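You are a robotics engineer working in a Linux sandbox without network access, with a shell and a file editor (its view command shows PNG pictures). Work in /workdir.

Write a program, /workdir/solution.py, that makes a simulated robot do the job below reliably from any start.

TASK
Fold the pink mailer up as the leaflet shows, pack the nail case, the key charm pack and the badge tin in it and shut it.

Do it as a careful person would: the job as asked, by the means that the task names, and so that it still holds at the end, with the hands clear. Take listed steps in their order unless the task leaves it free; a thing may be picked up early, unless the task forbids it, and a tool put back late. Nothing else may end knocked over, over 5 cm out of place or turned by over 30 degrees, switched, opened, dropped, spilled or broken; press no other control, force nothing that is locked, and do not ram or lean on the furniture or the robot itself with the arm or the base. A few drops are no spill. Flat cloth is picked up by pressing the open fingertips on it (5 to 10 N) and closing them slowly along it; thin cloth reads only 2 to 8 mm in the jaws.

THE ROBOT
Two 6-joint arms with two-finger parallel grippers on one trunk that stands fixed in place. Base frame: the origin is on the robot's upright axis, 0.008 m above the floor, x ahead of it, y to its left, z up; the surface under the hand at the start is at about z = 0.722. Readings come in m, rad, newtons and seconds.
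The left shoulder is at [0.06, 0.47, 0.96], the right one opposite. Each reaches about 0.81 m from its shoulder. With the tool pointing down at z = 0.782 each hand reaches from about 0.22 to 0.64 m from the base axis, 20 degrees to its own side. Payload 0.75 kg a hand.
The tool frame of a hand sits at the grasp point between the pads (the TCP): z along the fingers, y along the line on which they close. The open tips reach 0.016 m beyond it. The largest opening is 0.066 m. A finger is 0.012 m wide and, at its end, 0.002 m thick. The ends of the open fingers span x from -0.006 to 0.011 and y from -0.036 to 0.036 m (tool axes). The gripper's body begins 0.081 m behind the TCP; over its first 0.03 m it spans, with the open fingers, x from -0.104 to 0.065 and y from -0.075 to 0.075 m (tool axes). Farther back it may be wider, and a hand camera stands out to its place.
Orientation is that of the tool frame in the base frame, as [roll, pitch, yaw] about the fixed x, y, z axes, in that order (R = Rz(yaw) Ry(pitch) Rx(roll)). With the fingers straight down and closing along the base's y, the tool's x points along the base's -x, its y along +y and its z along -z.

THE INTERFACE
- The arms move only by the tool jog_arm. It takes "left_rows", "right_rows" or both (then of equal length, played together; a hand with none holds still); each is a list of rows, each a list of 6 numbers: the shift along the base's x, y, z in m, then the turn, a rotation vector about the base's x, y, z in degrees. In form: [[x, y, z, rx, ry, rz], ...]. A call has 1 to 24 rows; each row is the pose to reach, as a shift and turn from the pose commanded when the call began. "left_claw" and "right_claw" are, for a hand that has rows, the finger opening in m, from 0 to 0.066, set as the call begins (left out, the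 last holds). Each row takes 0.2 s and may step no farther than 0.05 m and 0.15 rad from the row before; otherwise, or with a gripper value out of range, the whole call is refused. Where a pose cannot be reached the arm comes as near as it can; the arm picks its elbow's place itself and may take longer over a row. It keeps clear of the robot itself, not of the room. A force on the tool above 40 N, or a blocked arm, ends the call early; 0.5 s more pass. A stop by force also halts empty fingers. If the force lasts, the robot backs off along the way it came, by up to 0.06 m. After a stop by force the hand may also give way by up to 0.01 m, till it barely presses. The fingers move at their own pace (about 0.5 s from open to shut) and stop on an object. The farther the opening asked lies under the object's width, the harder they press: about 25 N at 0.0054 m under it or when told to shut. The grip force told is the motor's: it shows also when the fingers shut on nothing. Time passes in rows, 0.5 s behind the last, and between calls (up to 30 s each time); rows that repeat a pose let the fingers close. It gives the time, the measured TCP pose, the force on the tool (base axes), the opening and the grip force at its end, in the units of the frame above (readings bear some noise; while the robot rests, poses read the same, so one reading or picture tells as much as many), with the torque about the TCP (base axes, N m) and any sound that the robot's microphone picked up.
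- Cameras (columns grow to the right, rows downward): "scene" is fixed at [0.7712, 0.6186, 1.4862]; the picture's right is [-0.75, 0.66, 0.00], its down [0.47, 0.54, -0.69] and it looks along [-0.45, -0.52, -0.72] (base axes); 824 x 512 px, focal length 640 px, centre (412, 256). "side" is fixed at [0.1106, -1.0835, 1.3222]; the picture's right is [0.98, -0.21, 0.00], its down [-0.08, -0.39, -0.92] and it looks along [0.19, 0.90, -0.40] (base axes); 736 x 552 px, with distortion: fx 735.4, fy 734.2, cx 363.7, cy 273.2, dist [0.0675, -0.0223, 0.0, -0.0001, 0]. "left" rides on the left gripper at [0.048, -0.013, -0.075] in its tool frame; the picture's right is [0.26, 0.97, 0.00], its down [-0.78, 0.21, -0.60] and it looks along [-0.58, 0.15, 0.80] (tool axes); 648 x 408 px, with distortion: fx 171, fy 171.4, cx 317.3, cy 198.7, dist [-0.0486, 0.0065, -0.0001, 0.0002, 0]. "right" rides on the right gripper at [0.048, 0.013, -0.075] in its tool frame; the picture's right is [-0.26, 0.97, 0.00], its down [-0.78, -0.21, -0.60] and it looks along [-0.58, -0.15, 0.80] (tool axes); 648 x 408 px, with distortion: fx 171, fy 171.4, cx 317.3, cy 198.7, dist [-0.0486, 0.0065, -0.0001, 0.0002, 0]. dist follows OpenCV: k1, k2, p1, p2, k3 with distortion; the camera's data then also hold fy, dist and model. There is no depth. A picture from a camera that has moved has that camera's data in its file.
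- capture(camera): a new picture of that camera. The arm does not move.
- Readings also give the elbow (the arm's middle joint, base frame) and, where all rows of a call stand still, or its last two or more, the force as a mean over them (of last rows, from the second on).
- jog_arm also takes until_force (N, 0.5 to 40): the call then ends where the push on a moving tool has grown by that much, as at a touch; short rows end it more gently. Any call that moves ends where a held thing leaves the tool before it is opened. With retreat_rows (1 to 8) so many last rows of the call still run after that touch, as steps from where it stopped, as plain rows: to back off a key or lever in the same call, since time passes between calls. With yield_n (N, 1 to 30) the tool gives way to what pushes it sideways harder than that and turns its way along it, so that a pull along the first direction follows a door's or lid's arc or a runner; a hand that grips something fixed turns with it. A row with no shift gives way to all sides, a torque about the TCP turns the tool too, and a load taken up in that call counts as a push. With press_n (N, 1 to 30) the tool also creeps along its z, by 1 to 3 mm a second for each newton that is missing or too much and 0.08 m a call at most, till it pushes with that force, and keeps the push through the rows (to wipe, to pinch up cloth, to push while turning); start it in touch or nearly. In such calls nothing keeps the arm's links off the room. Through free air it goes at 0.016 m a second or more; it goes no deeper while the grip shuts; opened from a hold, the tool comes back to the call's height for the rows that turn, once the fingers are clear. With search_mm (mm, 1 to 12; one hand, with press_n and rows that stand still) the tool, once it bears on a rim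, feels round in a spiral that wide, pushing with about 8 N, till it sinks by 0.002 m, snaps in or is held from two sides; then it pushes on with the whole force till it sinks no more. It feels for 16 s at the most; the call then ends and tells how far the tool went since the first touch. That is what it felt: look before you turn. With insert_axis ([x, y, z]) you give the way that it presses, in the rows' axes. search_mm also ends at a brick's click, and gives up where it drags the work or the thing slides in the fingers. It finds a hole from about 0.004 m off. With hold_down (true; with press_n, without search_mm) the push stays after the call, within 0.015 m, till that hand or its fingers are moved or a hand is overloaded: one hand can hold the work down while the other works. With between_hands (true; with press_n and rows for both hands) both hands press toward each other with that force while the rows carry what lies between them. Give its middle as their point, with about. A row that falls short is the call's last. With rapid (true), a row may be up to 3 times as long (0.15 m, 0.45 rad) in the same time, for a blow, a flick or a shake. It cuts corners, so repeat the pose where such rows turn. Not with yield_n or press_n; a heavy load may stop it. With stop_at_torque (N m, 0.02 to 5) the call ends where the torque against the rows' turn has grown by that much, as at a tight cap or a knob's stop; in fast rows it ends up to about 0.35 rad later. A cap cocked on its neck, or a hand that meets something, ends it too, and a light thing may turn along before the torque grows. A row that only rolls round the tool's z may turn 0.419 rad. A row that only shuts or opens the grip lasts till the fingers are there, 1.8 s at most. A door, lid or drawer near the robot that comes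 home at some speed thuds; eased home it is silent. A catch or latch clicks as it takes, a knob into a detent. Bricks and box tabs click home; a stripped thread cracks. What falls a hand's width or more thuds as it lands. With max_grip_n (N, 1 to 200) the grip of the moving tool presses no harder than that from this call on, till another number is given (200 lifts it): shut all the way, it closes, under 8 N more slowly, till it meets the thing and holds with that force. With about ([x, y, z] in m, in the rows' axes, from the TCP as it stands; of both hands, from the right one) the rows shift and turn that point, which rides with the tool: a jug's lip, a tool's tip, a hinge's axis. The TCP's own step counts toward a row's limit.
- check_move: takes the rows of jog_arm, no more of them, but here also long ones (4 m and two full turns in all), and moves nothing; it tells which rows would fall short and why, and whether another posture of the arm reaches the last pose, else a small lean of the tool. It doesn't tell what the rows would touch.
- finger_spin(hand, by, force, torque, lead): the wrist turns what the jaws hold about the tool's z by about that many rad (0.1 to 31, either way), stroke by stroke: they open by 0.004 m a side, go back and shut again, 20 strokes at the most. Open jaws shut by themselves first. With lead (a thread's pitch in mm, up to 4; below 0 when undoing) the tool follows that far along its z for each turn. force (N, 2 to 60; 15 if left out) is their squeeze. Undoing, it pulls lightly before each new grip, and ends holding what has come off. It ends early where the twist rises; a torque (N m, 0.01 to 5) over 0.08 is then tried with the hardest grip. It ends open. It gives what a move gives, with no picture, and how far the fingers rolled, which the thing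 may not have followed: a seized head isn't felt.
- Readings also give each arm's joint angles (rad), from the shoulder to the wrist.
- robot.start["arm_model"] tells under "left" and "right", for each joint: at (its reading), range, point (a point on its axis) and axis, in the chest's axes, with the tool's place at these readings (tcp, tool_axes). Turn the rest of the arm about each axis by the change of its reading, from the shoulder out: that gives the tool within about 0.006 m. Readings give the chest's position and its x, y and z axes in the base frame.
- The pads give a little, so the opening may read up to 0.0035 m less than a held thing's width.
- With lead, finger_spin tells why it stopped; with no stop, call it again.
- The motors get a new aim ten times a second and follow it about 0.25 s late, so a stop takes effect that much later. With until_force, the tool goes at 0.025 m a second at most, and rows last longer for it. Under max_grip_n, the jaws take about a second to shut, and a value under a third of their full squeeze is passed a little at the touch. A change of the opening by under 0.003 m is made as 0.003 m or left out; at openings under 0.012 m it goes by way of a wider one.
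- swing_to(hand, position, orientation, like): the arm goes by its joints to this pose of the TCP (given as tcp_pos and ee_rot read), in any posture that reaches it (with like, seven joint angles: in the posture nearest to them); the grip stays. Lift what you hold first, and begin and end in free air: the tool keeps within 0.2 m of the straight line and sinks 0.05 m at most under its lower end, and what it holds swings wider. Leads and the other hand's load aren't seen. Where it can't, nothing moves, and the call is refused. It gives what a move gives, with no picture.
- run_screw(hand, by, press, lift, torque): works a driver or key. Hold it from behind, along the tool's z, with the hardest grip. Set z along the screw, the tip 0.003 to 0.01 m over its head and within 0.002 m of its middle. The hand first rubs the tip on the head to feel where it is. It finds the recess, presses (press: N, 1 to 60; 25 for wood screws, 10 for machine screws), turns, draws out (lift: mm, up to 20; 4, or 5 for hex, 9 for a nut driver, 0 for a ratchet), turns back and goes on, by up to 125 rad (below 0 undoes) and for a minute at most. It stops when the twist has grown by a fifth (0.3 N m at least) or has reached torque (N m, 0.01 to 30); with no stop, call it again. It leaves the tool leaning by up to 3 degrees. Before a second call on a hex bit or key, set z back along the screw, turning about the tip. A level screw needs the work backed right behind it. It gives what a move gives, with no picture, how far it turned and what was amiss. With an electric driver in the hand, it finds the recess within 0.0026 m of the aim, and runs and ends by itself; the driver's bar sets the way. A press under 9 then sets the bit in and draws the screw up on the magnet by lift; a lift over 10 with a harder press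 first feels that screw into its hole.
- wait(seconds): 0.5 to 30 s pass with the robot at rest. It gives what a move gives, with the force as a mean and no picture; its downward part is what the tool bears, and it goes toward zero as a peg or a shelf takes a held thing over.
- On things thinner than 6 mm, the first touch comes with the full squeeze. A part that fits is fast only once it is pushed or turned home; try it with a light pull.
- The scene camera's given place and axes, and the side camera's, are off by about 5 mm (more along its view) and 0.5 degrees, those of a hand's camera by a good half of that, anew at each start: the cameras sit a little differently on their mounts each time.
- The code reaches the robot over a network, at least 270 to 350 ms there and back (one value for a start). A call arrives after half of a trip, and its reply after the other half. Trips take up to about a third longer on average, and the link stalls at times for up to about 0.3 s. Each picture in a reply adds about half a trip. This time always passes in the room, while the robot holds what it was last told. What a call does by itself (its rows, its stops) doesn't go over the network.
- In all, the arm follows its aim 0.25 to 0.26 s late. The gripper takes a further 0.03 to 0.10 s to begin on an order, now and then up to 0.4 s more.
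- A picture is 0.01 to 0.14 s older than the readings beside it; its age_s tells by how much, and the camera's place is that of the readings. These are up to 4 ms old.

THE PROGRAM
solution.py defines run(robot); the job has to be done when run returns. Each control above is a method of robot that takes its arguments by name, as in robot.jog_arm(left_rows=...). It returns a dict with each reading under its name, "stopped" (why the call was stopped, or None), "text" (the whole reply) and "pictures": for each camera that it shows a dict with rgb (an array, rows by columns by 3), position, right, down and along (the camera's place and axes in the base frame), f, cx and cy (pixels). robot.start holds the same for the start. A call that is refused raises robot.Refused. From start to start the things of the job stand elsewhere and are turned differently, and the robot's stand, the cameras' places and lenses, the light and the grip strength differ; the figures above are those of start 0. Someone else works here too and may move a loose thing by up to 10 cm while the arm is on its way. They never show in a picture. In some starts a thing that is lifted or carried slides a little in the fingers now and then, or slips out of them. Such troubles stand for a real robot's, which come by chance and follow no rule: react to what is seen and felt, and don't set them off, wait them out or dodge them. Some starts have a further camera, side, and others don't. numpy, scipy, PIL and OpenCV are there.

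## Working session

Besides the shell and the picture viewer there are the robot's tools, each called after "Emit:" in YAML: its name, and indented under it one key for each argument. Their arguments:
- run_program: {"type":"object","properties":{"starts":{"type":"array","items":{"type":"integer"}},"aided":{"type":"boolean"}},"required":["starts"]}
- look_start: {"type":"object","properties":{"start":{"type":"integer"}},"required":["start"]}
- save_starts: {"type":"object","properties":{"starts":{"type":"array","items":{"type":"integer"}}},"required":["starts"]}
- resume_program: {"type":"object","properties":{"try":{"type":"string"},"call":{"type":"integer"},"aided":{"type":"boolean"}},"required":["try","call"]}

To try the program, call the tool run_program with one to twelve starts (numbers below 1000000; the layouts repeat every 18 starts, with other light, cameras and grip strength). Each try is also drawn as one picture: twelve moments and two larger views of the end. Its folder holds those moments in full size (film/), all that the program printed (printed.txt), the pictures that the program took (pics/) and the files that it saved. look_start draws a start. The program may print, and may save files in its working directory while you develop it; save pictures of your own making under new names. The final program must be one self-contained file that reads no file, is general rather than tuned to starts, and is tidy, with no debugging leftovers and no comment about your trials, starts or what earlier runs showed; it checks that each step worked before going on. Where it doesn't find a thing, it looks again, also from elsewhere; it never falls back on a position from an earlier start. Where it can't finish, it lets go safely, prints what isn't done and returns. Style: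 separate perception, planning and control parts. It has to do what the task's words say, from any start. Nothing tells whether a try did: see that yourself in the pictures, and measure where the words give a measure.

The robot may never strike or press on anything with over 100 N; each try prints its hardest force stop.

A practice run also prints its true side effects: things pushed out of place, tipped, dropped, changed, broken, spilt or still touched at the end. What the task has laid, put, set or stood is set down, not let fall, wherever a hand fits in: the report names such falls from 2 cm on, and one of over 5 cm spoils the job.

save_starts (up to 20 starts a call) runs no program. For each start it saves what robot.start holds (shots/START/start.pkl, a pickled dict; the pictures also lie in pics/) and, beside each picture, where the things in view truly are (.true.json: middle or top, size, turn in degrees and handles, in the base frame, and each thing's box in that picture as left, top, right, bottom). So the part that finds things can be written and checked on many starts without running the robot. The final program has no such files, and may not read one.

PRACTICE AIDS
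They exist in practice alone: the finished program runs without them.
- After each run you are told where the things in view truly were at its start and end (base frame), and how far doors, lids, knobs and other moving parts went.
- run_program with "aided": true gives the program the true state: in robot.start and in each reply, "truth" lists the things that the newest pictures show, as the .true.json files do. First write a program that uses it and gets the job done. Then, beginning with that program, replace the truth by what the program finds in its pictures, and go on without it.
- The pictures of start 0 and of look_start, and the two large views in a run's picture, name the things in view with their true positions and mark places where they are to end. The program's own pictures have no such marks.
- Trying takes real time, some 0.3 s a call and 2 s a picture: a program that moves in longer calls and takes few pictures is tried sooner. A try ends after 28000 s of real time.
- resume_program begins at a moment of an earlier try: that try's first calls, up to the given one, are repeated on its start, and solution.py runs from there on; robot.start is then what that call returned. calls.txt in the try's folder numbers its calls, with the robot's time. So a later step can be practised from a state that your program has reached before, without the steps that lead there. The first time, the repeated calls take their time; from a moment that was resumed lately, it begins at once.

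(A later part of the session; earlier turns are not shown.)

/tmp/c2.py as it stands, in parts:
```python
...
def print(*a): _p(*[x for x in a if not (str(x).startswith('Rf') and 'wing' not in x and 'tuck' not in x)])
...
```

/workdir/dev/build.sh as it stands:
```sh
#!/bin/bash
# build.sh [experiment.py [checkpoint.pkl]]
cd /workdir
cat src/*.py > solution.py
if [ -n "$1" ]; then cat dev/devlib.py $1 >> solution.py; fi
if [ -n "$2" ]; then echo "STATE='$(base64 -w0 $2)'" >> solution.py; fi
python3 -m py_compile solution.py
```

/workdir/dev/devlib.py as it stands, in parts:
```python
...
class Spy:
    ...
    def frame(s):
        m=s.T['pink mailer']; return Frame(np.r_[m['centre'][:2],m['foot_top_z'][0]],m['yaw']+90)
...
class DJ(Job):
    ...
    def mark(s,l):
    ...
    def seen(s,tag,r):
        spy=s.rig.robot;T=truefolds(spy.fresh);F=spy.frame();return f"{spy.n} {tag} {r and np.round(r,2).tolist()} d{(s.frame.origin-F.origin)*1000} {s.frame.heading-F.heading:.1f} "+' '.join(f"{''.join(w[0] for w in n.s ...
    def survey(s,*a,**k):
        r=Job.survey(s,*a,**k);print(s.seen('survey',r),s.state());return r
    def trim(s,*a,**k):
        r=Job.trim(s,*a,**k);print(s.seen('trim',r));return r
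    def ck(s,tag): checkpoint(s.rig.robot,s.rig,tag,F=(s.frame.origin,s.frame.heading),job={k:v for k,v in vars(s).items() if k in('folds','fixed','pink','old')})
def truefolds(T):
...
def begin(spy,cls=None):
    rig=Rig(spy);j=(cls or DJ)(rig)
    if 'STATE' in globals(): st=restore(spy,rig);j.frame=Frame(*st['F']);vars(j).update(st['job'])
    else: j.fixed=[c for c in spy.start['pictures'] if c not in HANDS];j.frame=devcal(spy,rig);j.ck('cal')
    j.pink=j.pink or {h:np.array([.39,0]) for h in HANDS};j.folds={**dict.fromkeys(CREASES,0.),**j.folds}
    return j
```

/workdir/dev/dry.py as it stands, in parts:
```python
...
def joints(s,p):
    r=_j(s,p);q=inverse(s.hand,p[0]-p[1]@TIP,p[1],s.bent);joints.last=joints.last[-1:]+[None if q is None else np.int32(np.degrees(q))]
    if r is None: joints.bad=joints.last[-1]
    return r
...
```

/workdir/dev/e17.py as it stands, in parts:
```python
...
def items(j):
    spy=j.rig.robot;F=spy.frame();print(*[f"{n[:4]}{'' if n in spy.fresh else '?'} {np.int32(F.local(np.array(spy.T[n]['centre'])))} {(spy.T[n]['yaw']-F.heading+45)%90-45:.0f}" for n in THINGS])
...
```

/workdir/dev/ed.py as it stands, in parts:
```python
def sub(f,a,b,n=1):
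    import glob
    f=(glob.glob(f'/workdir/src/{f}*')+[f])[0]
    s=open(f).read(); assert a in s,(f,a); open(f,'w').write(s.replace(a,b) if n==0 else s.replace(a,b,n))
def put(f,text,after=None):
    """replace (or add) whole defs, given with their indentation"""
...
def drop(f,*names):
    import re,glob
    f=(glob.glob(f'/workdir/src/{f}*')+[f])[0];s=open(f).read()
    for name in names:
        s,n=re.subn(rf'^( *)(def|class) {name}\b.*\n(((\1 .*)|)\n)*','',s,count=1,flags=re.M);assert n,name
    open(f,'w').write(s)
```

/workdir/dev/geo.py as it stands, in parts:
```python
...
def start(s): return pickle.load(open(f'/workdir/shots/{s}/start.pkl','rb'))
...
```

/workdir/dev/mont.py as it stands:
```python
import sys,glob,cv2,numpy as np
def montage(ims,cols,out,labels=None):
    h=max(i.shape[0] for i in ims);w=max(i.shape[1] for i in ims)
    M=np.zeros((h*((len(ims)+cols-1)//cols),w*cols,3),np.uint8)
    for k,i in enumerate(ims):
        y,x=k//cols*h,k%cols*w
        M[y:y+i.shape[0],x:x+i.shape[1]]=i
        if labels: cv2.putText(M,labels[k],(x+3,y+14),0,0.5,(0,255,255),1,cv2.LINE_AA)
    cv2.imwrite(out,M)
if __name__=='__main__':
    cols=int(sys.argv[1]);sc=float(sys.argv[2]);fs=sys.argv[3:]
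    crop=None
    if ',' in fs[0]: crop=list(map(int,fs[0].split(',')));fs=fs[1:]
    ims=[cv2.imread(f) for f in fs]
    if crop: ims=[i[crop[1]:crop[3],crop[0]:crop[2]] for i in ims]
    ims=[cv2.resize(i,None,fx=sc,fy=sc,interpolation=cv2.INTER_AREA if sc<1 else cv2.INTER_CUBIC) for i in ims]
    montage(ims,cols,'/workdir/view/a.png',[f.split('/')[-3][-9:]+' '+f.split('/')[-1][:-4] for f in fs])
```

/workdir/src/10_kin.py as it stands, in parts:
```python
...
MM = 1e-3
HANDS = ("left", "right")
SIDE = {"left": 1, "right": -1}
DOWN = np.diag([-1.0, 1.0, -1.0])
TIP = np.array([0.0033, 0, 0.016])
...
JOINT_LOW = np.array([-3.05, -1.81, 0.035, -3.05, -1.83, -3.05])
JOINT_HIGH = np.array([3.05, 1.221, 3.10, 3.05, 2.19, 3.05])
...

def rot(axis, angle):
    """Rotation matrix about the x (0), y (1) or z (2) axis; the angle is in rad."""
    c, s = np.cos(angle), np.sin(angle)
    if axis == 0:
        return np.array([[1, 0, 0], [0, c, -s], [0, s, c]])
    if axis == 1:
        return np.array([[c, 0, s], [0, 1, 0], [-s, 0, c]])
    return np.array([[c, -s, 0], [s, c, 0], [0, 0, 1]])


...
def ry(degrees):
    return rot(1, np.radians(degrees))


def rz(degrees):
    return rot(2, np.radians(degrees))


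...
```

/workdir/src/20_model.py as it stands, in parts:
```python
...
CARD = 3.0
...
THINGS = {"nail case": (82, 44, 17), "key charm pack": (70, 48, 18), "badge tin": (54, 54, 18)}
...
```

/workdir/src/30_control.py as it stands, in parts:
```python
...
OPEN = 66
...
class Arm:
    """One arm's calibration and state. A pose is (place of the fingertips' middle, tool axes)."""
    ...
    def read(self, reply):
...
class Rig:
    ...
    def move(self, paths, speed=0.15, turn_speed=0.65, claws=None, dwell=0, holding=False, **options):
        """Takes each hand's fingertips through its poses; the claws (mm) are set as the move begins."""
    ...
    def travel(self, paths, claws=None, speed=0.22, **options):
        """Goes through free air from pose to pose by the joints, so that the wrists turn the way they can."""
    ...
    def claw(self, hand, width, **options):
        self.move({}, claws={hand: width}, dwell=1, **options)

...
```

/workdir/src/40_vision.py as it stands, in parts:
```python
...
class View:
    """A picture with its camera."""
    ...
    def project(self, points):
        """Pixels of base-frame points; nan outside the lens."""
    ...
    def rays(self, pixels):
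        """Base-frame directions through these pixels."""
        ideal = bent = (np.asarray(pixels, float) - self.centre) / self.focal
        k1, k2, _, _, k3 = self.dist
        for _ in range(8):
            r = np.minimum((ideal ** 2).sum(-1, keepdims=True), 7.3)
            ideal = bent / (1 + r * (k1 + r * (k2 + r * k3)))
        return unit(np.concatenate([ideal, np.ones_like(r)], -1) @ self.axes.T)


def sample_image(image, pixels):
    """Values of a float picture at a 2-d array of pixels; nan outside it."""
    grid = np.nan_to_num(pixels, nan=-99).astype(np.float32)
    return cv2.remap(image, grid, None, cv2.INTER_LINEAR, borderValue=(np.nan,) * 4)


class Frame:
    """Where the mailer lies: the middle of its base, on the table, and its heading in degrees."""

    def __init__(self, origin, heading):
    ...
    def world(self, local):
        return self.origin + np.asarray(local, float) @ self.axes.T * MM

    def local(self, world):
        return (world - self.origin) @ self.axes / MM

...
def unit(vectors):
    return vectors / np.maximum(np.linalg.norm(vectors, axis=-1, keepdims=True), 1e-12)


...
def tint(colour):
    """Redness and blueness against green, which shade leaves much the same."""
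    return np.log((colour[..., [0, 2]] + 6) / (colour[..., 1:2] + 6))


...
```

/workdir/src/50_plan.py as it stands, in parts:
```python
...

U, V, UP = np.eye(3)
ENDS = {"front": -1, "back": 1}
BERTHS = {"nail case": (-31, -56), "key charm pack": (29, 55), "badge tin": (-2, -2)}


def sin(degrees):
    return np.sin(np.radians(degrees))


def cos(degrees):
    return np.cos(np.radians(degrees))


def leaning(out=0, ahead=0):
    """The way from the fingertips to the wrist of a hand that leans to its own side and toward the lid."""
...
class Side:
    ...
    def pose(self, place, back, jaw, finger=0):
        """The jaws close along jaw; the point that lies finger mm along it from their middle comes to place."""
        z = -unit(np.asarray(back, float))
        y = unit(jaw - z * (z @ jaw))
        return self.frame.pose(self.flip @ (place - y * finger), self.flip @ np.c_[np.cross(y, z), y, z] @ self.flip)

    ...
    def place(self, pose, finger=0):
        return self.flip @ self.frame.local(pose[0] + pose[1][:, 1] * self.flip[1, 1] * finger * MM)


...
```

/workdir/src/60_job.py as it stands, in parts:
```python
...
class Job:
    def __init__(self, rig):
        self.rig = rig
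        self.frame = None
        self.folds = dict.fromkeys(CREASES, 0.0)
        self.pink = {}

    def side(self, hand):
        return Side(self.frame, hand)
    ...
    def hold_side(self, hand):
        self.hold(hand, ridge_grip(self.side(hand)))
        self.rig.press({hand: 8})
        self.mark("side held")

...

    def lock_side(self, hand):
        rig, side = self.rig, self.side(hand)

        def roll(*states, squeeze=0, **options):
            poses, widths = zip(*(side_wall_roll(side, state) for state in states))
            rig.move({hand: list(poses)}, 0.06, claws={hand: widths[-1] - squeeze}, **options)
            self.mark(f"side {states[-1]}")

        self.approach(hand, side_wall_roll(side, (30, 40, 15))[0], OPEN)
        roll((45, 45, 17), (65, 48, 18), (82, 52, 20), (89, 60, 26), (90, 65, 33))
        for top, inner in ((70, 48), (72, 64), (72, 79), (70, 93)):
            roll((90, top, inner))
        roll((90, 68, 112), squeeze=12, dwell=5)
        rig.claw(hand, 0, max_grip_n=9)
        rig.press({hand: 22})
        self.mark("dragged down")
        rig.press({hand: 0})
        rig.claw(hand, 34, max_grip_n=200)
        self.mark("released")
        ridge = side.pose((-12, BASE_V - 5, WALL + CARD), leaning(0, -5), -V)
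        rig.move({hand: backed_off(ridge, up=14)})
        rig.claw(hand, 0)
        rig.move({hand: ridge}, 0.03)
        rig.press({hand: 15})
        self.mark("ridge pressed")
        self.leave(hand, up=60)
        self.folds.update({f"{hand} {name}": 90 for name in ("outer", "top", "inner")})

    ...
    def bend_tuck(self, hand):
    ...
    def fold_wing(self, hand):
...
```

Emit:
resume_program:
  try: "036_start8"
  call: 305
  aided: true

```text
start 8: the program ran to its end; ended at 725 s after 45 calls; force stops 0; side effects: badge tin was let fall 4 cm into its place; picture: runs/037_start8/film.png
truly, at the start (base frame, m): pink mailer middle [0.322, 0.01, 0.737], turned -88.0 degrees; nail case middle [0.356, -0.318, 0.744], turned 114.0 degrees; pink mailer inside top [0.326, 0.01, 0.739], turned -88.0 degrees; key charm pack middle [0.466, -0.349, 0.745], turned 92.0 degrees; badge tin middle [0.431, 0.263, 0.745], turned 9.0 degrees; pink mailer right inner wall middle [0.33, -0.189, 0.737], turned to 0.0 degrees (shut 90.0, open 0.0); pink mailer right wall top middle [0.328, -0.155, 0.737], turned to 0.0 degrees (shut 90.0, open 0.0); pink mailer right outer wall middle [0.327, -0.12, 0.737], turned to -0.0 degrees (shut 90.0, open 0.0); pink mailer front wall middle [0.232, 0.006, 0.737], turned to -0.0 degrees (shut 90.0, open 0.0); pink mailer right front ear middle [0.238, -0.115, 0.737], turned to -0.0 degrees (shut 90.0, open 0.0); pink mailer left front ear middle [0.228, 0.127, 0.737], turned to -0.0 degrees (shut 90.0, open 0.0); pink mailer left outer wall middle [0.316, 0.14, 0.737], turned to -0.0 degrees (shut 90.0, open 0.0); pink mailer right back ear middle [0.416, -0.108, 0.737], turned to 0.0 degrees (shut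 90.0, open 0.0); pink mailer left wall top middle [0.315, 0.175, 0.737], turned to 0.0 degrees (shut 90.0, open 0.0); pink mailer back wall middle [0.412, 0.014, 0.737], turned to -0.0 degrees (shut 90.0, open 0.0); pink mailer left back ear middle [0.406, 0.135, 0.737], turned to 0.0 degrees (shut 90.0, open 0.0)
truly, at the end (base frame, m): pink mailer middle [0.403, 0.018, 0.737], turned -86.0 degrees; nail case middle [0.419, -0.038, 0.747], turned 8.0 degrees; pink mailer inside top [0.407, 0.018, 0.739], turned -86.0 degrees; key charm pack middle [0.409, 0.061, 0.748], turned 91.0 degrees; badge tin middle [0.37, 0.253, 0.745], turned 9.0 degrees; pink mailer left wall top middle [0.397, 0.113, 0.8], turned to 90.5 degrees (shut 90.0, open 0.0); pink mailer left front ear middle [0.364, 0.111, 0.768], turned to 89.5 degrees (shut 90.0, open 0.0); pink mailer left outer wall middle [0.397, 0.117, 0.769], turned to 89.6 degrees (shut 90.0, open 0.0); pink mailer left inner wall middle [0.397, 0.109, 0.769], turned to 88.8 degrees (shut 90.0, open 0.0); pink mailer left lid wing middle [0.455, 0.132, 0.858], turned to 0.1 degrees (shut 90.0, open 0.0); pink mailer left back ear middle [0.43, 0.115, 0.767], turned to 89.5 degrees (shut 90.0, open 0.0); pink mailer right lid wing middle [0.469, -0.088, 0.858], turned to 0.0 degrees (shut 90.0, open 0.0); pink mailer right wall top middle [0.409, -0.077, 0.801], turned to 86.7 degrees (shut 90.0, open 0.0); pink mailer right outer wall middle [0.409, -0.08, 0.769], turned to 89.6 degrees (shut 90.0, open 0.0); pink mailer right front ear middle [0.376, -0.079, 0.768], turned to 89.5 degrees (shut 90.0, open 0.0); pink mailer right inner wall middle [0.409, -0.073, 0.77], turned to 92.6 degrees (shut 90.0, open 0.0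)
truly, parts that move: pink mailer right inner wall turns from 90 (shut) to 0 (open) degrees: 0 at the start, 0 to 92.6 on the way, 92.6 at the end; pink mailer right wall top turns from 90 (shut) to 0 (open) degrees: 0 at the start, 0 to 86.7 on the way, 86.7 at the end; pink mailer right outer wall turns from 90 (shut) to 0 (open) degrees: -0 at the start, -0 to 89.6 on the way, 89.6 at the end; pink mailer front wall turns from 90 (shut) to 0 (open) degrees: -0 at the start, -0 to 90.3 on the way, 89.7 at the end; pink mailer right front ear turns from 90 (shut) to 0 (open) degrees: -0 at the start, -0 to 89.5 on the way, 89.5 at the end; pink mailer left front ear turns from 90 (shut) to 0 (open) degrees: -0 at the start, -3.6 to 170.2 on the way, 89.5 at the end; pink mailer left outer wall turns from 90 (shut) to 0 (open) degrees: -0 at the start, -0 to 90.4 on the way, 89.6 at the end; pink mailer right back ear turns from 90 (shut) to 0 (open) degrees: 0 at the start, 0 to 89.5 on the way, 89.5 at the end
```

```bash
cd /workdir && dev/o
```

```text
== runs/037_start8
307 survey [348.0, 0.83] d[-8. -8.8 0.2] -1.0 (401,11,4) 
nail [ -67 -325 8] 20 key [ 39 -363 9] -2 badg [ 50 254 9] 7
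312 picked nail case t636 (401,11,4) |
315 trim [92.0, 0.96] d[-5.7 -6.6 0.4] -0.8 
318 set nail case t653 (401,11,4) | r w43 q9 F[ -6 -11 5] e[ 1 -3 0]
nail [ 13 -55 11] 5 key [ 39 -362 9] -2 badg [ 50 255 9] 7
326 survey [362.0, 0.89] d[-8.4 -7.6 0.4] -0.9 (401,10,4) 
nail [ 13 -55 11] 5 key [ 39 -362 9] -2 badg [ 50 255 9] 7
331 picked key charm pack t684 (401,10,4) |
333 trim [96.0, 0.94] d[-5.6 -4.8 0.6] -0.9 
336 set key charm pack t693 (402,11,4) | r w47 q9 F[ 0 -1 5] e[2 1 4]
nail [ 12 -56 11] 4 key [ 8 42 12] -3 badg [ 48 247 9] 7
344 survey [306.0, 0.8] d[-10.1 -2.6 0.6] -1.3 (403,18,4) 
nail [ 12 -56 11] 4 key [ 8 42 12] -3 badg [ 48 247 9] 7
349 picked badge tin t722 (403,18,4) | l w52 q8 F[-2 2 -8] e[-1 3 -1] r w0 q26 F[10 13 -1] e[0 2 1]
NOTE 350 ['stopped in row 6 (left hand): the held thing left the tool; the commanded pose is now the measured one']
Traceback (most recent call last):
 File "solution.py", line 1360, in run
 try: main(spy)
  ~~~~^^^^^
 File "solution.py", line 1422, in main
 j.survey(hand);items(j);j.pack(hand,name,truething(j,name,hand));items(j)
     ~~~~~~^^^^^^^^^^^^^^^^^^^^^^^^^^^^^^^^^^
 File "solution.py", line 1259, in pack
 rig.travel({hand: [at(-20, 230 * SIDE[hand], 40), at(-20, 170 * SIDE[hand], 80)]}, holding=True)
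 ~~~~~~~~~~^^^^^^^^^^^^^^^^^^^^^^^^^^^^^^^^^^^^^^^^^^^^^^^^^^^^^^^^^^^^^^^^^^^^^^^^^^^^^^^^^^^^^^
 File "solution.py", line 461, in travel
 self.move(dense, speed, claws=claws, **options)
 ~~~~~~~~~^^^^^^^^^^^^^^^^^^^^^^^^^^^^^^^^^^^^^^
 File "solution.py", line 422, in move
 raise Trouble(why)
<run_path>.Trouble: stopped in row 6 (left hand): the held thing left the tool; the commanded pose is now the measured one
```

```bash
cd /workdir && ls runs/037_start8/*.png | xargs -n1 basename | tr '\n' ' '; python3 - <<'EOF'
import cv2,sys
sys.path.insert(0,'dev');from mont import montage
d='runs/037_start8/'
ims=[cv2.imread(d+'c336_scene.png')[30:438,150:798],cv2.imread(d+'c333_right.png'),cv2.imread(d+'c344_left.png'),cv2.imread(d+'c349_scene.png')[104:512,150:798]]
montage(ims,2,'view/a.png')
EOF
```

```text
c307_right.png c312_scene.png c315_right.png c318_scene.png c326_right.png c331_scene.png c333_right.png c336_scene.png c344_left.png c349_scene.png film.png 
```

View /workdir/view/a.png

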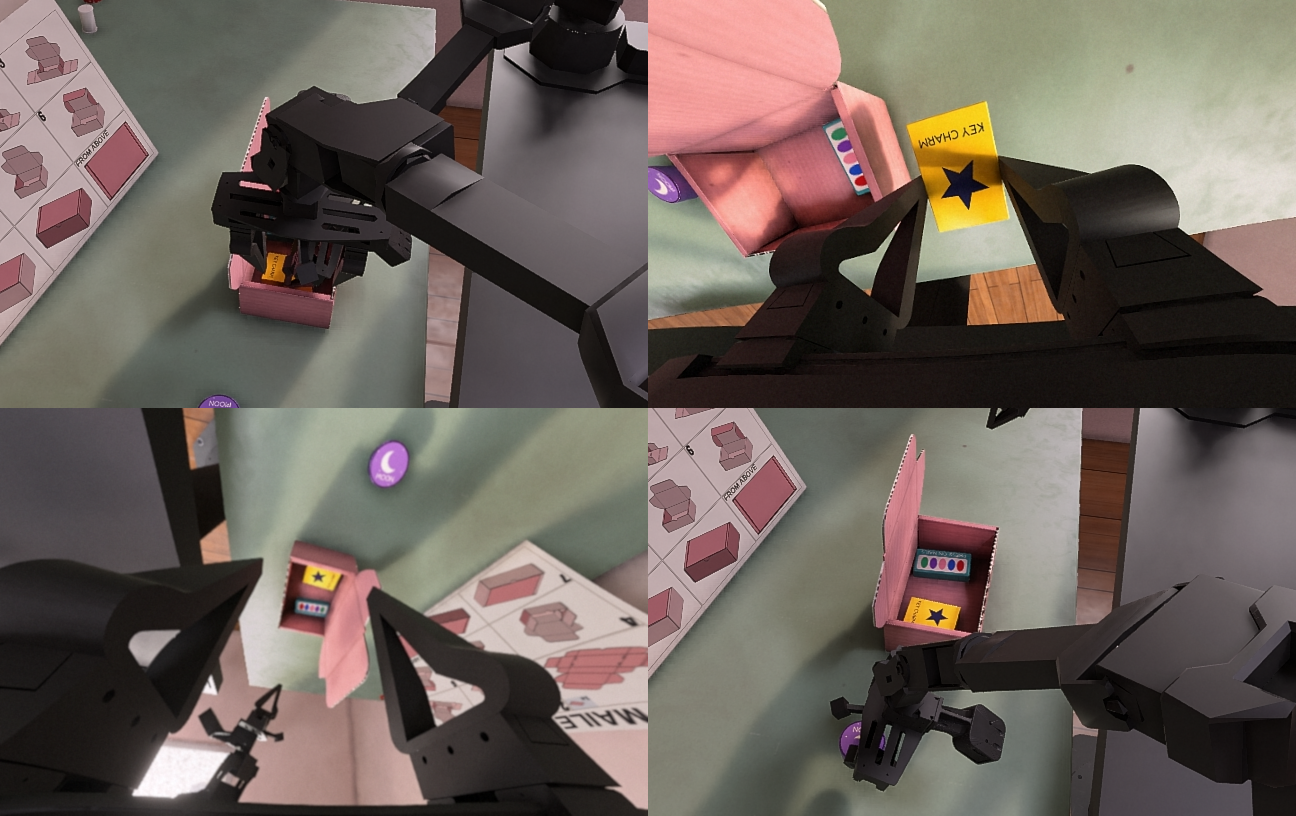

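```bash
cd /workdir
python3 - <<'EOF'
import json,glob,cv2,numpy as np,sys
names=('nail case','key charm pack','badge tin');rows=[]
for n,cam in zip(names,('right','right','left')):
    row=[]
    for s in range(18):
        T={t['name']:t for t in json.load(open(f'shots/{s}/pics/000_{cam}.true.json'))['things']};im=cv2.imread(f'shots/{s}/pics/000_{cam}.png')
        if 'box' in T.get(n,{}):
            b=T[n]['box'];c=((b[0]+b[2])/2,(b[1]+b[3])/2);row.append(cv2.getRectSubPix(im,(84,84),c))
        else: row.append(np.zeros((84,84,3),np.uint8))
    rows.append(np.hstack(row))
a=np.vstack(rows)
b=np.vstack([np.hstack([cv2.resize(cv2.imread(f'shots/{s}/pics/000_{c}.png'),(168,106),interpolation=cv2.INTER_AREA) for s in range(k,k+9)]) for c in('left','right') for k in(0,9)])
cv2.imwrite('view/a.png',np.vstack([a,b]))
EOF
```

```text
(no output)
```

View /workdir/view/a.png

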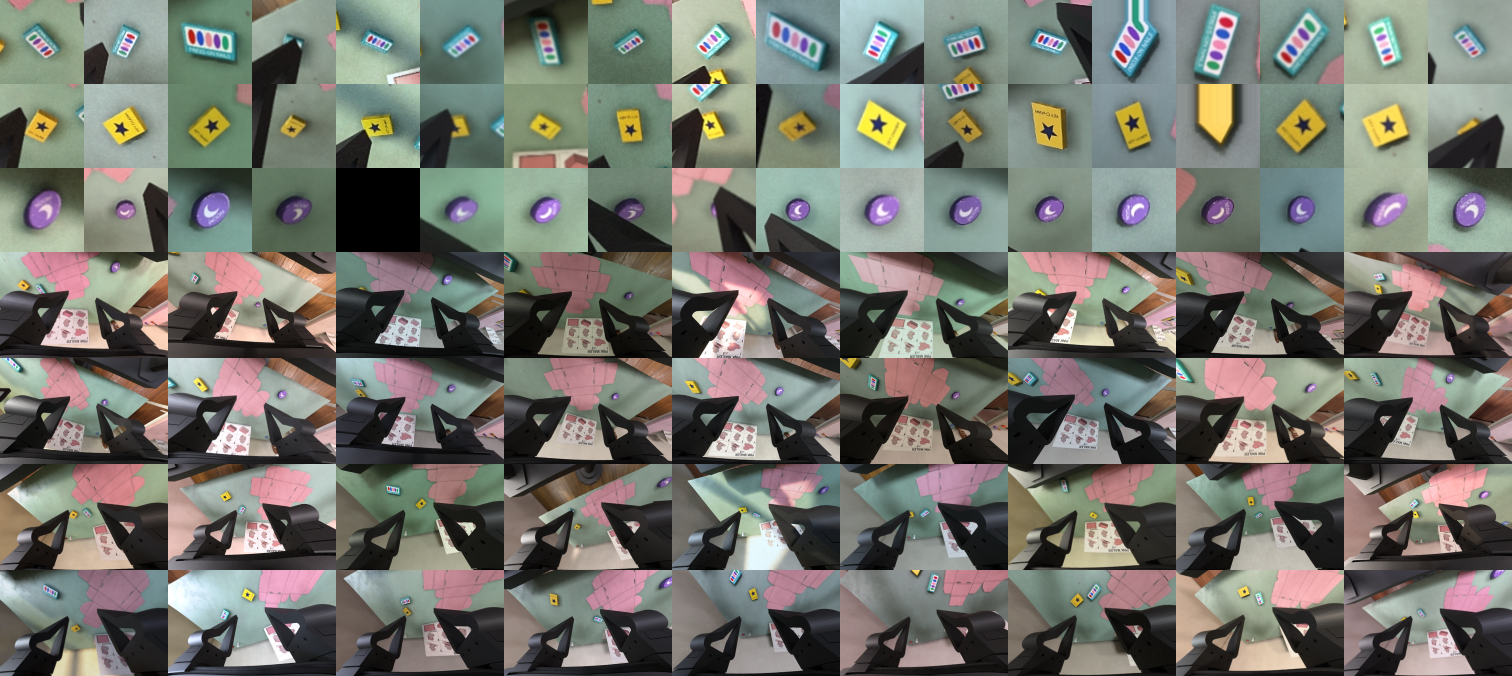

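```bash
cd /workdir && cat > /tmp/c.py <<'EOF'
exec(open('/workdir/dev/pre.py').read())
np.set_printoptions(precision=2)
D={n:[] for n in [*THINGS,'pink mailer']}
dirs={'nail case':(-1,0),'key charm pack':(0,-1),'badge tin':(.5,1),'pink mailer':(0,0)}
for cam in('left','right','scene','side'):
  for s in range(18):
    try: T={t['name']:t for t in json.load(open(f'shots/{s}/pics/000_{cam}.true.json'))['things']}
    except: continue
    im=cv2.GaussianBlur(cv2.imread(f'shots/{s}/pics/000_{cam}.png')[...,::-1].astype(np.float32),(0,0),.7);tt=tint(im)
    for n in D:
        if 'box' not in T.get(n,{}): continue
        b=T[n]['box'];P=tt[b[1]:b[3],b[0]:b[2]][im[b[1]:b[3],b[0]:b[2]].max(2)>70]
        if len(P)<200: continue
        sc=P@dirs[n];c=np.median(P[sc>=np.percentile(sc,75)],0)
        m=np.zeros(im.shape[:2],bool);m[max(0,b[1]-10):b[3]+10,max(0,b[0]-10):b[2]+10]=1;m[b[1]:b[3],b[0]:b[2]]=0;m&=im.max(2)>70
        D[n].append(np.r_[c,np.median(tt[m],0),cam in HANDS])
for n,v in D.items():
    v=np.array(v)
    for k in(1,0):
        w=v[v[:,4]==k];print(n,k,len(w),'abs',np.percentile(w[:,:2],[0,10,50,90,100],axis=0).T.tolist().__repr__()[:0],*np.percentile(w[:,:2],[0,10,50,90,100],axis=0).T,'rel',*np.percentile(w[:,:2]-w[:,2:4],[0,50,100],axis=0).T)
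w=np.vstack([D[n] for n in THINGS]);print('table',*np.percentile(w[:,2:4],[0,10,50,90,100],axis=0).T)
EOF
python3 /tmp/c.py
```

```text
nail case 1 24 abs  [-0.76 -0.67 -0.48 -0.39 -0.37] [-0.09 -0.06  0.02  0.08  0.1 ] rel [-0.59 -0.37 -0.25] [0.01 0.11 0.22]
nail case 0 34 abs  [-1.13 -0.91 -0.67 -0.41 -0.16] [-0.19 -0.08  0.01  0.09  0.18] rel [-0.94 -0.55 -0.05] [-0.08  0.09  0.22]
key charm pack 1 25 abs  [0.04 0.07 0.15 0.2  0.24] [-1.53 -1.43 -1.16 -0.92 -0.81] rel [0.15 0.27 0.39] [-1.45 -1.05 -0.71]
key charm pack 0 36 abs  [0.03 0.07 0.17 0.27 0.3 ] [-1.55 -1.43 -1.15 -0.93 -0.65] rel [0.18 0.29 0.38] [-1.41 -1.04 -0.65]
badge tin 1 20 abs  [0.18 0.21 0.29 0.37 0.42] [0.45 0.46 0.55 0.64 0.7 ] rel [0.37 0.44 0.5 ] [0.55 0.63 0.76]
badge tin 0 33 abs  [0.07 0.18 0.26 0.4  0.48] [0.23 0.45 0.56 0.65 0.67] rel [0.21 0.43 0.54] [0.33 0.65 0.8 ]
pink mailer 1 16 abs  [0.19 0.28 0.33 0.38 0.4 ] [-0.    0.02  0.08  0.13  0.17] rel [-0.04  0.    0.01] [-0.    0.    0.03]
pink mailer 0 36 abs  [0.21 0.26 0.32 0.41 0.44] [-0.07  0.02  0.07  0.13  0.17] rel [-0.01  0.    0.01] [-0.01  0.    0.01]
table [-0.28 -0.21 -0.13 -0.05  0.02] [-0.26 -0.17 -0.1  -0.02  0.03]
```

```bash
cd /workdir && cat > /tmp/p.py <<'EOF'
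exec(open('/workdir/dev/ed.py').read())
sub('40','''        return unit(np.concatenate([ideal, np.ones_like(r)], -1) @ self.axes.T)
''','''        return unit(np.concatenate([ideal, np.ones_like(r)], -1) @ self.axes.T)

    def on_plane(self, pixels, height):
        """Where the rays through these pixels meet a level plane; far away for those that miss it."""
        rays = self.rays(pixels)
        return self.place + rays * (height - self.place[2]) / np.minimum(rays[..., 2:], -1e-3)

    def from_above(self, image, middle, half, cell=1):
        """A picture of this view laid flat on the level plane through middle: rows along x, columns along y."""
        grid = np.mgrid[-half:half + 1, -half:half + 1, :1][..., 0].transpose(1, 2, 0)
        return sample_image(image, self.project(middle + grid * cell * MM))
''')
s=open('/workdir/src/40_vision.py').read().rstrip('\n')+'''


TINT_OVER_TABLE = {"nail case": (-0.42, 0.10), "key charm pack": (0.27, -1.05), "badge tin": (0.44, 0.63)}


def in_work_area(points):
    return (abs(points[..., 0] - 0.45) < 0.32) & (abs(points[..., 1]) < 0.68)


def table_tint(view, height):
    """The tint of the table as this camera renders it."""
    pixels = np.mgrid[2:view.rgb.shape[1]:4, 2:view.rgb.shape[0]:4].reshape(2, -1).T
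    colour = view.smooth[pixels[:, 1], pixels[:, 0]][in_work_area(view.on_plane(pixels, height))]
    tints = tint(colour[(colour.max(1) > 70) & (colour.max(1) < 245)])
    tints = tints[tints[:, 0] < np.percentile(tints[:, 0], 10) + 0.12]
    return np.median(tints, axis=0)


def ramp(values, none, full):
    return np.clip((values - none) / (full - none), 0, 1)


def likeness(view, name):
    """How much each pixel looks like a thing, from 0 to 1."""
    red, blue = np.moveaxis(tint(view.smooth) - view.table, -1, 0)
    if name == "nail case":
        like = ramp(red, -0.06, -0.3) * ramp(blue, -0.3, -0.1)
    elif name == "key charm pack":
        like = ramp(blue, -0.2, -0.65) * ramp(red + 0.45 * blue, 0.25, 0.1)
    else:
        like = ramp(blue - 0.35 * red, 0.1, 0.36) * ramp(red, 0.02, 0.15)
    return np.float32(like * ramp(view.smooth.max(2), 25, 50))


def thing_outline(name, heading):
    length, width, _ = THINGS[name]
    if length == width:
        return np.c_[cos(np.arange(0, 360, 10)), sin(np.arange(0, 360, 10))] * width / 2
    return np.array([(1, 1), (-1, 1), (-1, -1), (1, -1)]) * (length / 2, width / 2) @ rz(heading)[:2, :2].T


def match_thing(view, like, name, middle):
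    """The best fit of a thing's outline with its top near this point: (score, frame at the middle of its foot)."""
    height, half, play = THINGS[name][2], 75, 36
    plan = np.nan_to_num(view.from_above(like, middle, half + play))
    eye = (view.place - middle) / MM

    def fit(heading):
        top = thing_outline(name, heading)
        hull = cv2.convexHull(np.int32((np.r_[top, top + (eye[:2] - top) * height / (eye[2] + height)] + half) * 16))
        body = cv2.fillConvexPoly(np.zeros((2 * half + 1,) * 2, np.float32), hull, 1, shift=4).T
        edge = body - cv2.GaussianBlur(body, (0, 0), 3.5)
        kernel = edge / np.maximum(edge, 0).sum() + 0.2 * body / body.sum()
        _, score, _, (y, x) = cv2.minMaxLoc(cv2.matchTemplate(plan, kernel, cv2.TM_CCORR))
        return score, Frame(middle + np.array([x - play, y - play, -height]) * MM, heading)

    if THINGS[name][0] == THINGS[name][1]:
        return fit(0)
    rough = max(range(0, 180, 6), key=lambda heading: fit(heading)[0])
    return max(map(fit, range(rough - 3, rough + 4)), key=lambda found: found[0])


def find_thing(view, name, floor):
    """Where a thing lies that has its foot at this height: (score, frame)."""
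    length, width, height = THINGS[name]
    like = likeness(view, name)
    blobs = cv2.morphologyEx(np.uint8(like > 0.6), cv2.MORPH_CLOSE, np.ones((5, 5)))
    spots = []
    for rim in cv2.findContours(blobs, cv2.RETR_EXTERNAL, cv2.CHAIN_APPROX_SIMPLE)[0]:
        hull = view.on_plane(cv2.convexHull(rim)[:, 0], floor + height * MM)
        share = cv2.contourArea(np.float32(hull[:, :2] / MM)) / (length * width)
        if 0.06 < share < 3 and in_work_area(hull.mean(0)):
            spots.append((abs(np.log(share)), *(hull.max(0) + hull.min(0)) / 2))
    fits = [match_thing(view, like, name, np.array(spot[1:])) for spot in sorted(spots)[:4]]
    return max(fits, key=lambda found: found[0], default=(0, None))


'''
open('/workdir/src/40_vision.py','w').write(s.replace('''TINT_OVER_TABLE = {"nail case": (-0.42, 0.10), "key charm pack": (0.27, -1.05), "badge tin": (0.44, 0.63)}


''',''))
EOF
python3 /tmp/p.py; cat > /tmp/c.py <<'EOF'
exec(open('/workdir/dev/pre.py').read())
t0=time.time()
for s in range(18):
    st=pickle.load(open(f'shots/{s}/start.pkl','rb'));line=f'{s}'
    T={t['name']:t for c in st['pictures'] for t in json.load(open(f'shots/{s}/pics/000_{c}.true.json'))['things']};z=T['pink mailer']['foot_top_z'][0]
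    for cam in('left','right','scene'):
        v=View(st['pictures'][cam],cam);v.table=table_tint(v,z);line+=' |'
        for n in THINGS:
            sc,f=find_thing(v,n,z)
            if f is None: line+=' -';continue
            t=T.get(n);d=np.linalg.norm(f.origin[:2]-t['centre'][:2])*1000 if t else -1
            line+=f" {sc*100:.0f}:{d:.0f}"+('' if 'tin' in n or not t else f"/{(f.heading-t['yaw']+90*('key' in n)+90)%180-90:.0f}")
    print(line)
print(time.time()-t0)
EOF
python3 /tmp/c.py
```

```text
0 | 33:27/2 79:39/1 59:23 | 42:14/1 60:16/0 - | 39:9/2 26:9/-1 43:10
1 | 43:43/-8 19:103/5 46:17 | 44:27/-5 77:24/-4 - | 55:5/-1 60:9/-1 66:7
2 | - 19:21/4 58:28 | 58:30/4 84:15/5 14:721 | 49:18/1 62:18/-1 86:10
3 | 34:21/-4 33:25/-1 70:22 | 22:36/4 54:60/-1 48:22 | 62:6/-1 88:7/-1 41:13
4 | - - - | 48:30/0 72:29/-2 44:64 | 68:4/-1 92:4/-1 -
5 | - - 67:3 | 44:11/-2 37:14/-2 - | 61:13/0 94:12/-1 27:15
6 | - 42:36/0 49:31 | 42:28/-2 68:17/-1 - | 26:12/-1 69:9/0 78:8
7 | - 47:61/-19 45:9 | 39:17/6 80:3/6 - | 43:3/0 58:3/5 65:5
8 | 41:18/-4 59:10/-5 20:45 | 54:29/0 67:31/-2 82:26 | 45:7/-2 75:7/-2 70:5
9 | 34:35/-4 - 71:26 | 55:0/-4 58:33/-5 - | - 71:5/-1 59:5
10 | 30:49/-4 48:26/-16 67:25 | 41:51/9 87:35/7 - | 41:23/-2 71:18/1 -
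11 | 39:44/4 39:50/1 64:19 | 48:37/-5 55:37/-4 - | 36:19/2 79:18/-1 35:17
12 | - - 61:43 | 62:14/2 81:24/1 41:51 | 59:22/1 43:31/1 79:12
13 | - 87:33/1 60:15 | 58:24/-1 84:18/-2 - | 74:11/0 85:12/0 62:18
14 | 77:10/5 44:24/3 55:32 | 66:10/0 24:11/-2 - | 61:26/0 78:29/-1 80:11
15 | 54:34/2 61:43/2 65:19 | 56:3/-6 83:7/-7 - | - 44:14/-1 65:12
16 | 46:30/3 - 50:24 | 52:3/3 74:4/0 - | 76:11/1 90:11/0 52:19
17 | 37:47/-3 47:75/-6 83:32 | 39:19/0 28:52/-7 40:17 | 54:1/2 69:1/0 46:4
8.443456411361694
```

```bash
cd /workdir && cat > dev/ll.py <<'EOF'
# ll.py run first last ck : per call tip place in the checkpoint's frame, force, width, truth of box/items
exec(open('/workdir/dev/pre.py').read())
d=glob.glob('/workdir/runs/'+sys.argv[1]+'*')[0];log=pickle.load(open(d+'/log.pkl','rb'));st=pickle.load(open(sys.argv[4],'rb'));n0=int(sys.argv[5]) if len(sys.argv)>5 else st['n'];F=Frame(*st['F'])
for i,(k,kw,r) in enumerate(log):
    if int(sys.argv[2])<=i+n0<=int(sys.argv[3]) and k!='capture':
        o=f'{i+n0}'
        for h in HANDS:
            if h+'_rows' in kw: a=Arm(h,r);a.offset=st['arms'][h]['offset'];o+=f' {h[0]}{np.int32(np.round(F.local(a.pose[0])))} F{np.int32(a.force)} w{a.width:.1f} q{a.squeeze:.0f}'
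        print(o,*[f"{t['name'][:4]}{np.int32(np.array(t['centre'])*1000)}" for t in r.get('truth',[]) if t['name'] in('pink mailer',*THINGS)])
EOF
python3 dev/ll.py 037 334 342 runs/036_start8/ck_end.pkl;python3 dev/ll.py 037 345 351 runs/036_start8/ck_end.pkl
```

```text
334 r[ 9 30 21] F[-5 -7  4] w46.8 q9 pink[401  10 737] nail[418 -44 747] key [405  37 754] badg[434 268 745]
335 r[10 32 14] F[ 0 -1  5] w46.8 q9 pink[402  11 737] nail[419 -43 747] key [406  39 748] badg[434 268 745]
337 r[10 31 11] F[ -6 -12   4] w51.9 q0 pink[402  11 737] nail[419 -43 747] key [407  39 748] badg[434 268 745]
338 r[ 9 31 68] F[ 0 -2 -8] w51.9 q0 pink[402  11 737] nail[419 -43 747] key [407  39 748] badg[434 268 745]
339 r[10 -5 14] F[3 4 4] w0.0 q26 pink[402  11 737] nail[419 -43 747] key [407  39 748] badg[434 268 745]
340 r[10 27 17] F[-13 -26   6] w0.0 q25 pink[403  18 737] nail[419 -38 747] key [409  60 748] badg[434 268 745]
341 r[10 17 67] F[ 0  0 -7] w0.0 q26 pink[403  18 737] nail[419 -38 747] key [409  61 748] badg[434 268 745]
342 r[ -19 -190  158] F[ 9 13 -1] w0.0 q25 pink[403  18 737] nail[419 -38 747] key [409  61 748] badg[434 268 745]
345 l[ 51 258  78] F[ 3 -3  6] w65.9 q0 pink[403  18 737] nail[419 -38 747] key [409  61 748] badg[434 268 745]
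346 l[ 49 262   6] F[-9  5  5] w65.9 q0 pink[403  18 737] nail[419 -38 747] key [409  61 748] badg[434 268 745]
347 l[ 51 262   6] F[-8  6  4] w51.9 q8 pink[403  18 737] nail[419 -38 747] key [409  61 748] badg[436 273 745]
348 l[ 51 262  33] F[-2  2 -8] w51.9 q8 pink[403  18 737] nail[419 -38 747] key [409  61 748] badg[436 273 773]
350 l[-18 182  89] F[-1  1  1] w29.6 q0 pink[403  18 737] nail[419 -38 747] key [409  61 748] badg[370 253 745]
```

```bash
cd /workdir && cat > /tmp/p.py <<'EOF'
exec(open('/workdir/dev/ed.py').read())
drop('50','sin','cos')
sub('50','U, V, UP = np.eye(3)\n','')
sub('10','DOWN = np','U, V, UP = np.eye(3)\nDOWN = np')
sub('10','def rot(axis','''def sin(degrees):
    return np.sin(np.radians(degrees))


def cos(degrees):
    return np.cos(np.radians(degrees))


def rot(axis''')
sub('50','{"nail case": (-31, -56), "key charm pack": (29, 55), "badge tin": (-2, -2)}','{"nail case": -31, "key charm pack": 29, "badge tin": -2}')
put('50','''
def thing_grip(thing, lean=18, height=7):
    """The jaws across the short side of a thing with this frame."""
    return thing.pose((6 * sin(lean), 0, height), ry(-lean) @ rz(180) @ DOWN)
''')
put('40','''
    def moved(self, local, turn=0):
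        return Frame(self.world(local), self.heading + turn)
''',after='pose')
put('30','''
    def ease(self, pose):
        """How far a pose is from the arm's limits, in rad; negative where the arm cannot get there."""
        q = self.joints(pose)
        return -1 if q is None else min(*(q - JOINT_LOW), *(JOINT_HIGH - q), q[2] - 0.36, abs(q[4]) - 0.12)
''',after='joints')
put('60','''
    def look(self, camera):
        view = self.rig.look(camera)
        view.table = self.table.setdefault(camera, table_tint(view, self.frame.origin[2]))
        return view

    def spot(self, view, name, floor=0):
        score, thing = find_thing(view, name, self.frame.origin[2] + floor * MM)
        return thing if score > 0.3 else None

    def facing(self, hand, name, thing):
        """The thing's frame, turned to the side from which this hand takes it most easily."""
        turns = range(0, 360, 30 if THINGS[name][0] == THINGS[name][1] else 180)
        arm = self.rig[hand]
        return max((thing.moved((0, 0, 0), turn) for turn in turns),
                   key=lambda way: min(0.3, *(arm.ease(thing_grip(way, height=h)) for h in (7, 100)))
                   + 0.05 * cos(way.heading))

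    def pick(self, hand, name, thing):
        rig, width = self.rig, THINGS[name][1]
        for height in (100, 45):
            thing = self.facing(hand, name, thing)
            rig.travel({hand: thing_grip(thing, height=height)}, {hand: OPEN}, dwell=1)
            thing = self.spot(self.look(hand), name)
        thing = self.facing(hand, name, thing)
        rig.move({hand: [thing_grip(thing, height=30), thing_grip(thing)]}, 0.05, claws={hand: width + 14}, dwell=1)
        self.mark("over " + name)
        rig.move({}, claws={hand: 0}, max_grip_n=13, dwell=5)
        rig.move({hand: thing_grip(thing, height=25)}, 0.05, holding=True)
        self.mark("picked " + name)

    def inspect(self, hand):
        """Looks into the mailer from above; gives where the things lie in it."""
        self.rig.move({hand: thing_grip(self.frame.moved((-12, 0, 100)))}, claws={hand: OPEN}, dwell=1)
        self.trim(hand)
        view = self.look(hand)
        return {name: self.spot(view, name, CARD) for name in THINGS}

    def pack(self, hand, name, thing):
        rig, arm, width = self.rig, self.rig[hand], THINGS[name][1]
        self.pick(hand, name, thing)
        near, over = self.frame.moved((-20, 230 * SIDE[hand], 25)), self.frame.moved((-20, 160 * SIDE[hand], 76))
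        rig.travel({hand: [thing_grip(near), thing_grip(over)]}, speed=0.12, holding=True, dwell=1)
        self.trim(hand)
        thing = self.spot(self.look(hand), name, self.frame.local(arm.pose[0])[2] - 7)
        slid = (thing.origin - arm.pose[0]) @ self.frame.axes[:, 0] / MM + 6 * sin(18)
        self.mark(f"slid {slid:.1f} {(thing.origin - arm.pose[0]) @ self.frame.axes[:, 1] / MM:.1f}")

        def at(u, z):
            return thing_grip(self.frame.moved((min(u - slid, 6), BERTHS[name], z)))

        rig.move({hand: [at(-8, 76), at(2, 72), at(2, 12)]}, 0.08, holding=True)
        rig.move({hand: at(2, CARD)}, 0.02, dwell=1)
        self.mark("set " + name)
        rig.move({}, claws={hand: width + 4}, max_grip_n=200, dwell=2)
        rig.move({hand: at(2, 60)}, 0.06)

    def spread(self, hand):
        """Opens the claw between the two flat packs, which makes room for the tin."""
        def at(z):
            return thing_grip(self.frame.moved((2, BERTHS["badge tin"], z)))

        self.rig.move({hand: [at(60), at(22)]}, 0.08, claws={hand: 0})
        self.rig.move({hand: at(CARD + 3)}, 0.03)
        for width in (18, 36, 56):
            self.rig.claw(hand, width)
        self.mark("spread")
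        self.rig.claw(hand, 40)
        self.rig.move({hand: at(60)}, 0.08)
''',after='lock_side')
sub('60','        self.pink = {}\n','        self.pink = {}\n        self.table = {}\n')
sub('/workdir/dev/devlib.py',"'pink','old')","'pink','old','table')")
EOF
python3 /tmp/p.py; cat >> dev/devlib.py <<'EOF'
def items(j,seen={}):
    spy=j.rig.robot;F=spy.frame();print(*[f"{n[:4]}{'' if n in spy.fresh else '?'} {np.int32(np.round(F.local(np.array(spy.T[n]['centre']))))} {(spy.T[n]['yaw']-F.heading+45)%90-45:.0f}"+(f" seen {np.int32(np.round(j.frame.local(seen[n].origin)[:2]))} {(seen[n].heading-j.frame.heading+45)%90-45:.0f};" if seen.get(n) else ';') for n in THINGS])
EOF
cat > dev/e17.py <<'EOF'
def main(spy):
    j=begin(spy);j.skip=('over','left ','pushed');rig=j.rig
    for name,hand in zip(THINGS,('right','right','left')):
        j.survey(hand);t=j.spot(j.look(hand),name) or Frame(np.r_[spy.T[name]['centre'][:2],j.frame.origin[2]],spy.T[name]['yaw']+90*('key' in name))
        j.pack(hand,name,t);items(j,j.inspect(hand))
        if 'key' in name: j.spread(hand);items(j,j.inspect(hand))
        rig.move({hand:thing_grip(j.frame.moved((-25,195*SIDE[hand],170)))})
        if 'key' in name: j.survey(hand)
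    j.survey('left');j.survey('right');j.ck('packed')
    j.hold_side('right');j.survey('left');j.ck('held')
    j.bend_tuck('left');j.fold_wing('left');j.survey('left',{'tuck':(20,90)});j.ck('wing')
EOF
dev/build.sh dev/e17.py runs/036_start8/ck_end.pkl
```

```text
(no output)
```

Emit:
resume_program:
  try: "036_start8"
  call: 305
  aided: true

```text
start 8: the program ran to its end; ended at 830 s after 123 calls; force stops 0; side effects: order box right side is still touched; order box right inner is still touched; picture: runs/038_start8/film.png
truly, at the start (base frame, m): pink mailer middle [0.322, 0.01, 0.737], turned -88.0 degrees; nail case middle [0.356, -0.318, 0.744], turned 114.0 degrees; pink mailer inside top [0.326, 0.01, 0.739], turned -88.0 degrees; key charm pack middle [0.466, -0.349, 0.745], turned 92.0 degrees; badge tin middle [0.431, 0.263, 0.745], turned 9.0 degrees; pink mailer right inner wall middle [0.33, -0.189, 0.737], turned to 0.0 degrees (shut 90.0, open 0.0); pink mailer right wall top middle [0.328, -0.155, 0.737], turned to 0.0 degrees (shut 90.0, open 0.0); pink mailer right outer wall middle [0.327, -0.12, 0.737], turned to -0.0 degrees (shut 90.0, open 0.0); pink mailer front wall middle [0.232, 0.006, 0.737], turned to -0.0 degrees (shut 90.0, open 0.0); pink mailer right front ear middle [0.238, -0.115, 0.737], turned to -0.0 degrees (shut 90.0, open 0.0); pink mailer left front ear middle [0.228, 0.127, 0.737], turned to -0.0 degrees (shut 90.0, open 0.0); pink mailer left outer wall middle [0.316, 0.14, 0.737], turned to -0.0 degrees (shut 90.0, open 0.0); pink mailer right back ear middle [0.416, -0.108, 0.737], turned to 0.0 degrees (shut 90.0, open 0.0); pink mailer left wall top middle [0.315, 0.175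, 0.737], turned to 0.0 degrees (shut 90.0, open 0.0); pink mailer back wall middle [0.412, 0.014, 0.737], turned to -0.0 degrees (shut 90.0, open 0.0); pink mailer left back ear middle [0.406, 0.135, 0.737], turned to 0.0 degrees (shut 90.0, open 0.0)
truly, at the end (base frame, m): pink mailer middle [0.402, 0.013, 0.737], turned -86.0 degrees; nail case middle [0.408, -0.053, 0.747], turned -177.0 degrees; pink mailer inside top [0.406, 0.014, 0.739], turned -86.0 degrees; key charm pack middle [0.408, 0.077, 0.748], turned -87.0 degrees; badge tin middle [0.404, 0.007, 0.748], turned -16.0 degrees; pink mailer right wall top middle [0.408, -0.082, 0.8], turned to 87.2 degrees (shut 90.0, open 0.0); pink mailer right inner wall middle [0.408, -0.078, 0.77], turned to 93.2 degrees (shut 90.0, open 0.0); pink mailer right outer wall middle [0.408, -0.085, 0.769], turned to 89.6 degrees (shut 90.0, open 0.0); pink mailer front wall middle [0.343, 0.01, 0.769], turned to 89.7 degrees (shut 90.0, open 0.0); pink mailer right lid wing middle [0.466, -0.093, 0.858], turned to 0.0 degrees (shut 90.0, open 0.0); pink mailer back wall middle [0.461, 0.017, 0.769], turned to 90.5 degrees (shut 90.0, open 0.0); pink mailer lid middle [0.459, 0.017, 0.858], turned to 1.3 degrees (shut 90.0, open 0.0); pink mailer left lid wing middle [0.43, 0.103, 0.858], turned to 88.5 degrees (shut 90.0, open 0.0); pink mailer tuck flap middle [0.434, 0.015, 0.932], turned to 51.4 degrees (shut 90.0, open 0.0); pink mailer left inner wall middle [0.396, 0.105, 0.769], turned to 88.8 degrees (shut 90.0, open 0.0); pink mailer left front ear middle [0.363, 0.106, 0.768], turned to 89.5 degrees (shut 90.0, open 0.0)
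truly, parts that move: pink mailer right inner wall turns from 90 (shut) to 0 (open) degrees: 0 at the start, 0 to 93.4 on the way, 93.2 at the end; pink mailer right wall top turns from 90 (shut) to 0 (open) degrees: 0 at the start, 0 to 87.2 on the way, 87.2 at the end; pink mailer right outer wall turns from 90 (shut) to 0 (open) degrees: -0 at the start, -0 to 90.1 on the way, 89.6 at the end; pink mailer front wall turns from 90 (shut) to 0 (open) degrees: -0 at the start, -0 to 89.7 on the way, 89.7 at the end; pink mailer right front ear turns from 90 (shut) to 0 (open) degrees: -0 at the start, -0 to 89.5 on the way, 89.5 at the end; pink mailer left front ear turns from 90 (shut) to 0 (open) degrees: -0 at the start, -0 to 89.5 on the way, 89.5 at the end; pink mailer left outer wall turns from 90 (shut) to 0 (open) degrees: -0 at the start, -0 to 89.6 on the way, 89.6 at the end; pink mailer right back ear turns from 90 (shut) to 0 (open) degrees: 0 at the start, 0 to 89.5 on the way, 89.5 at the end
```

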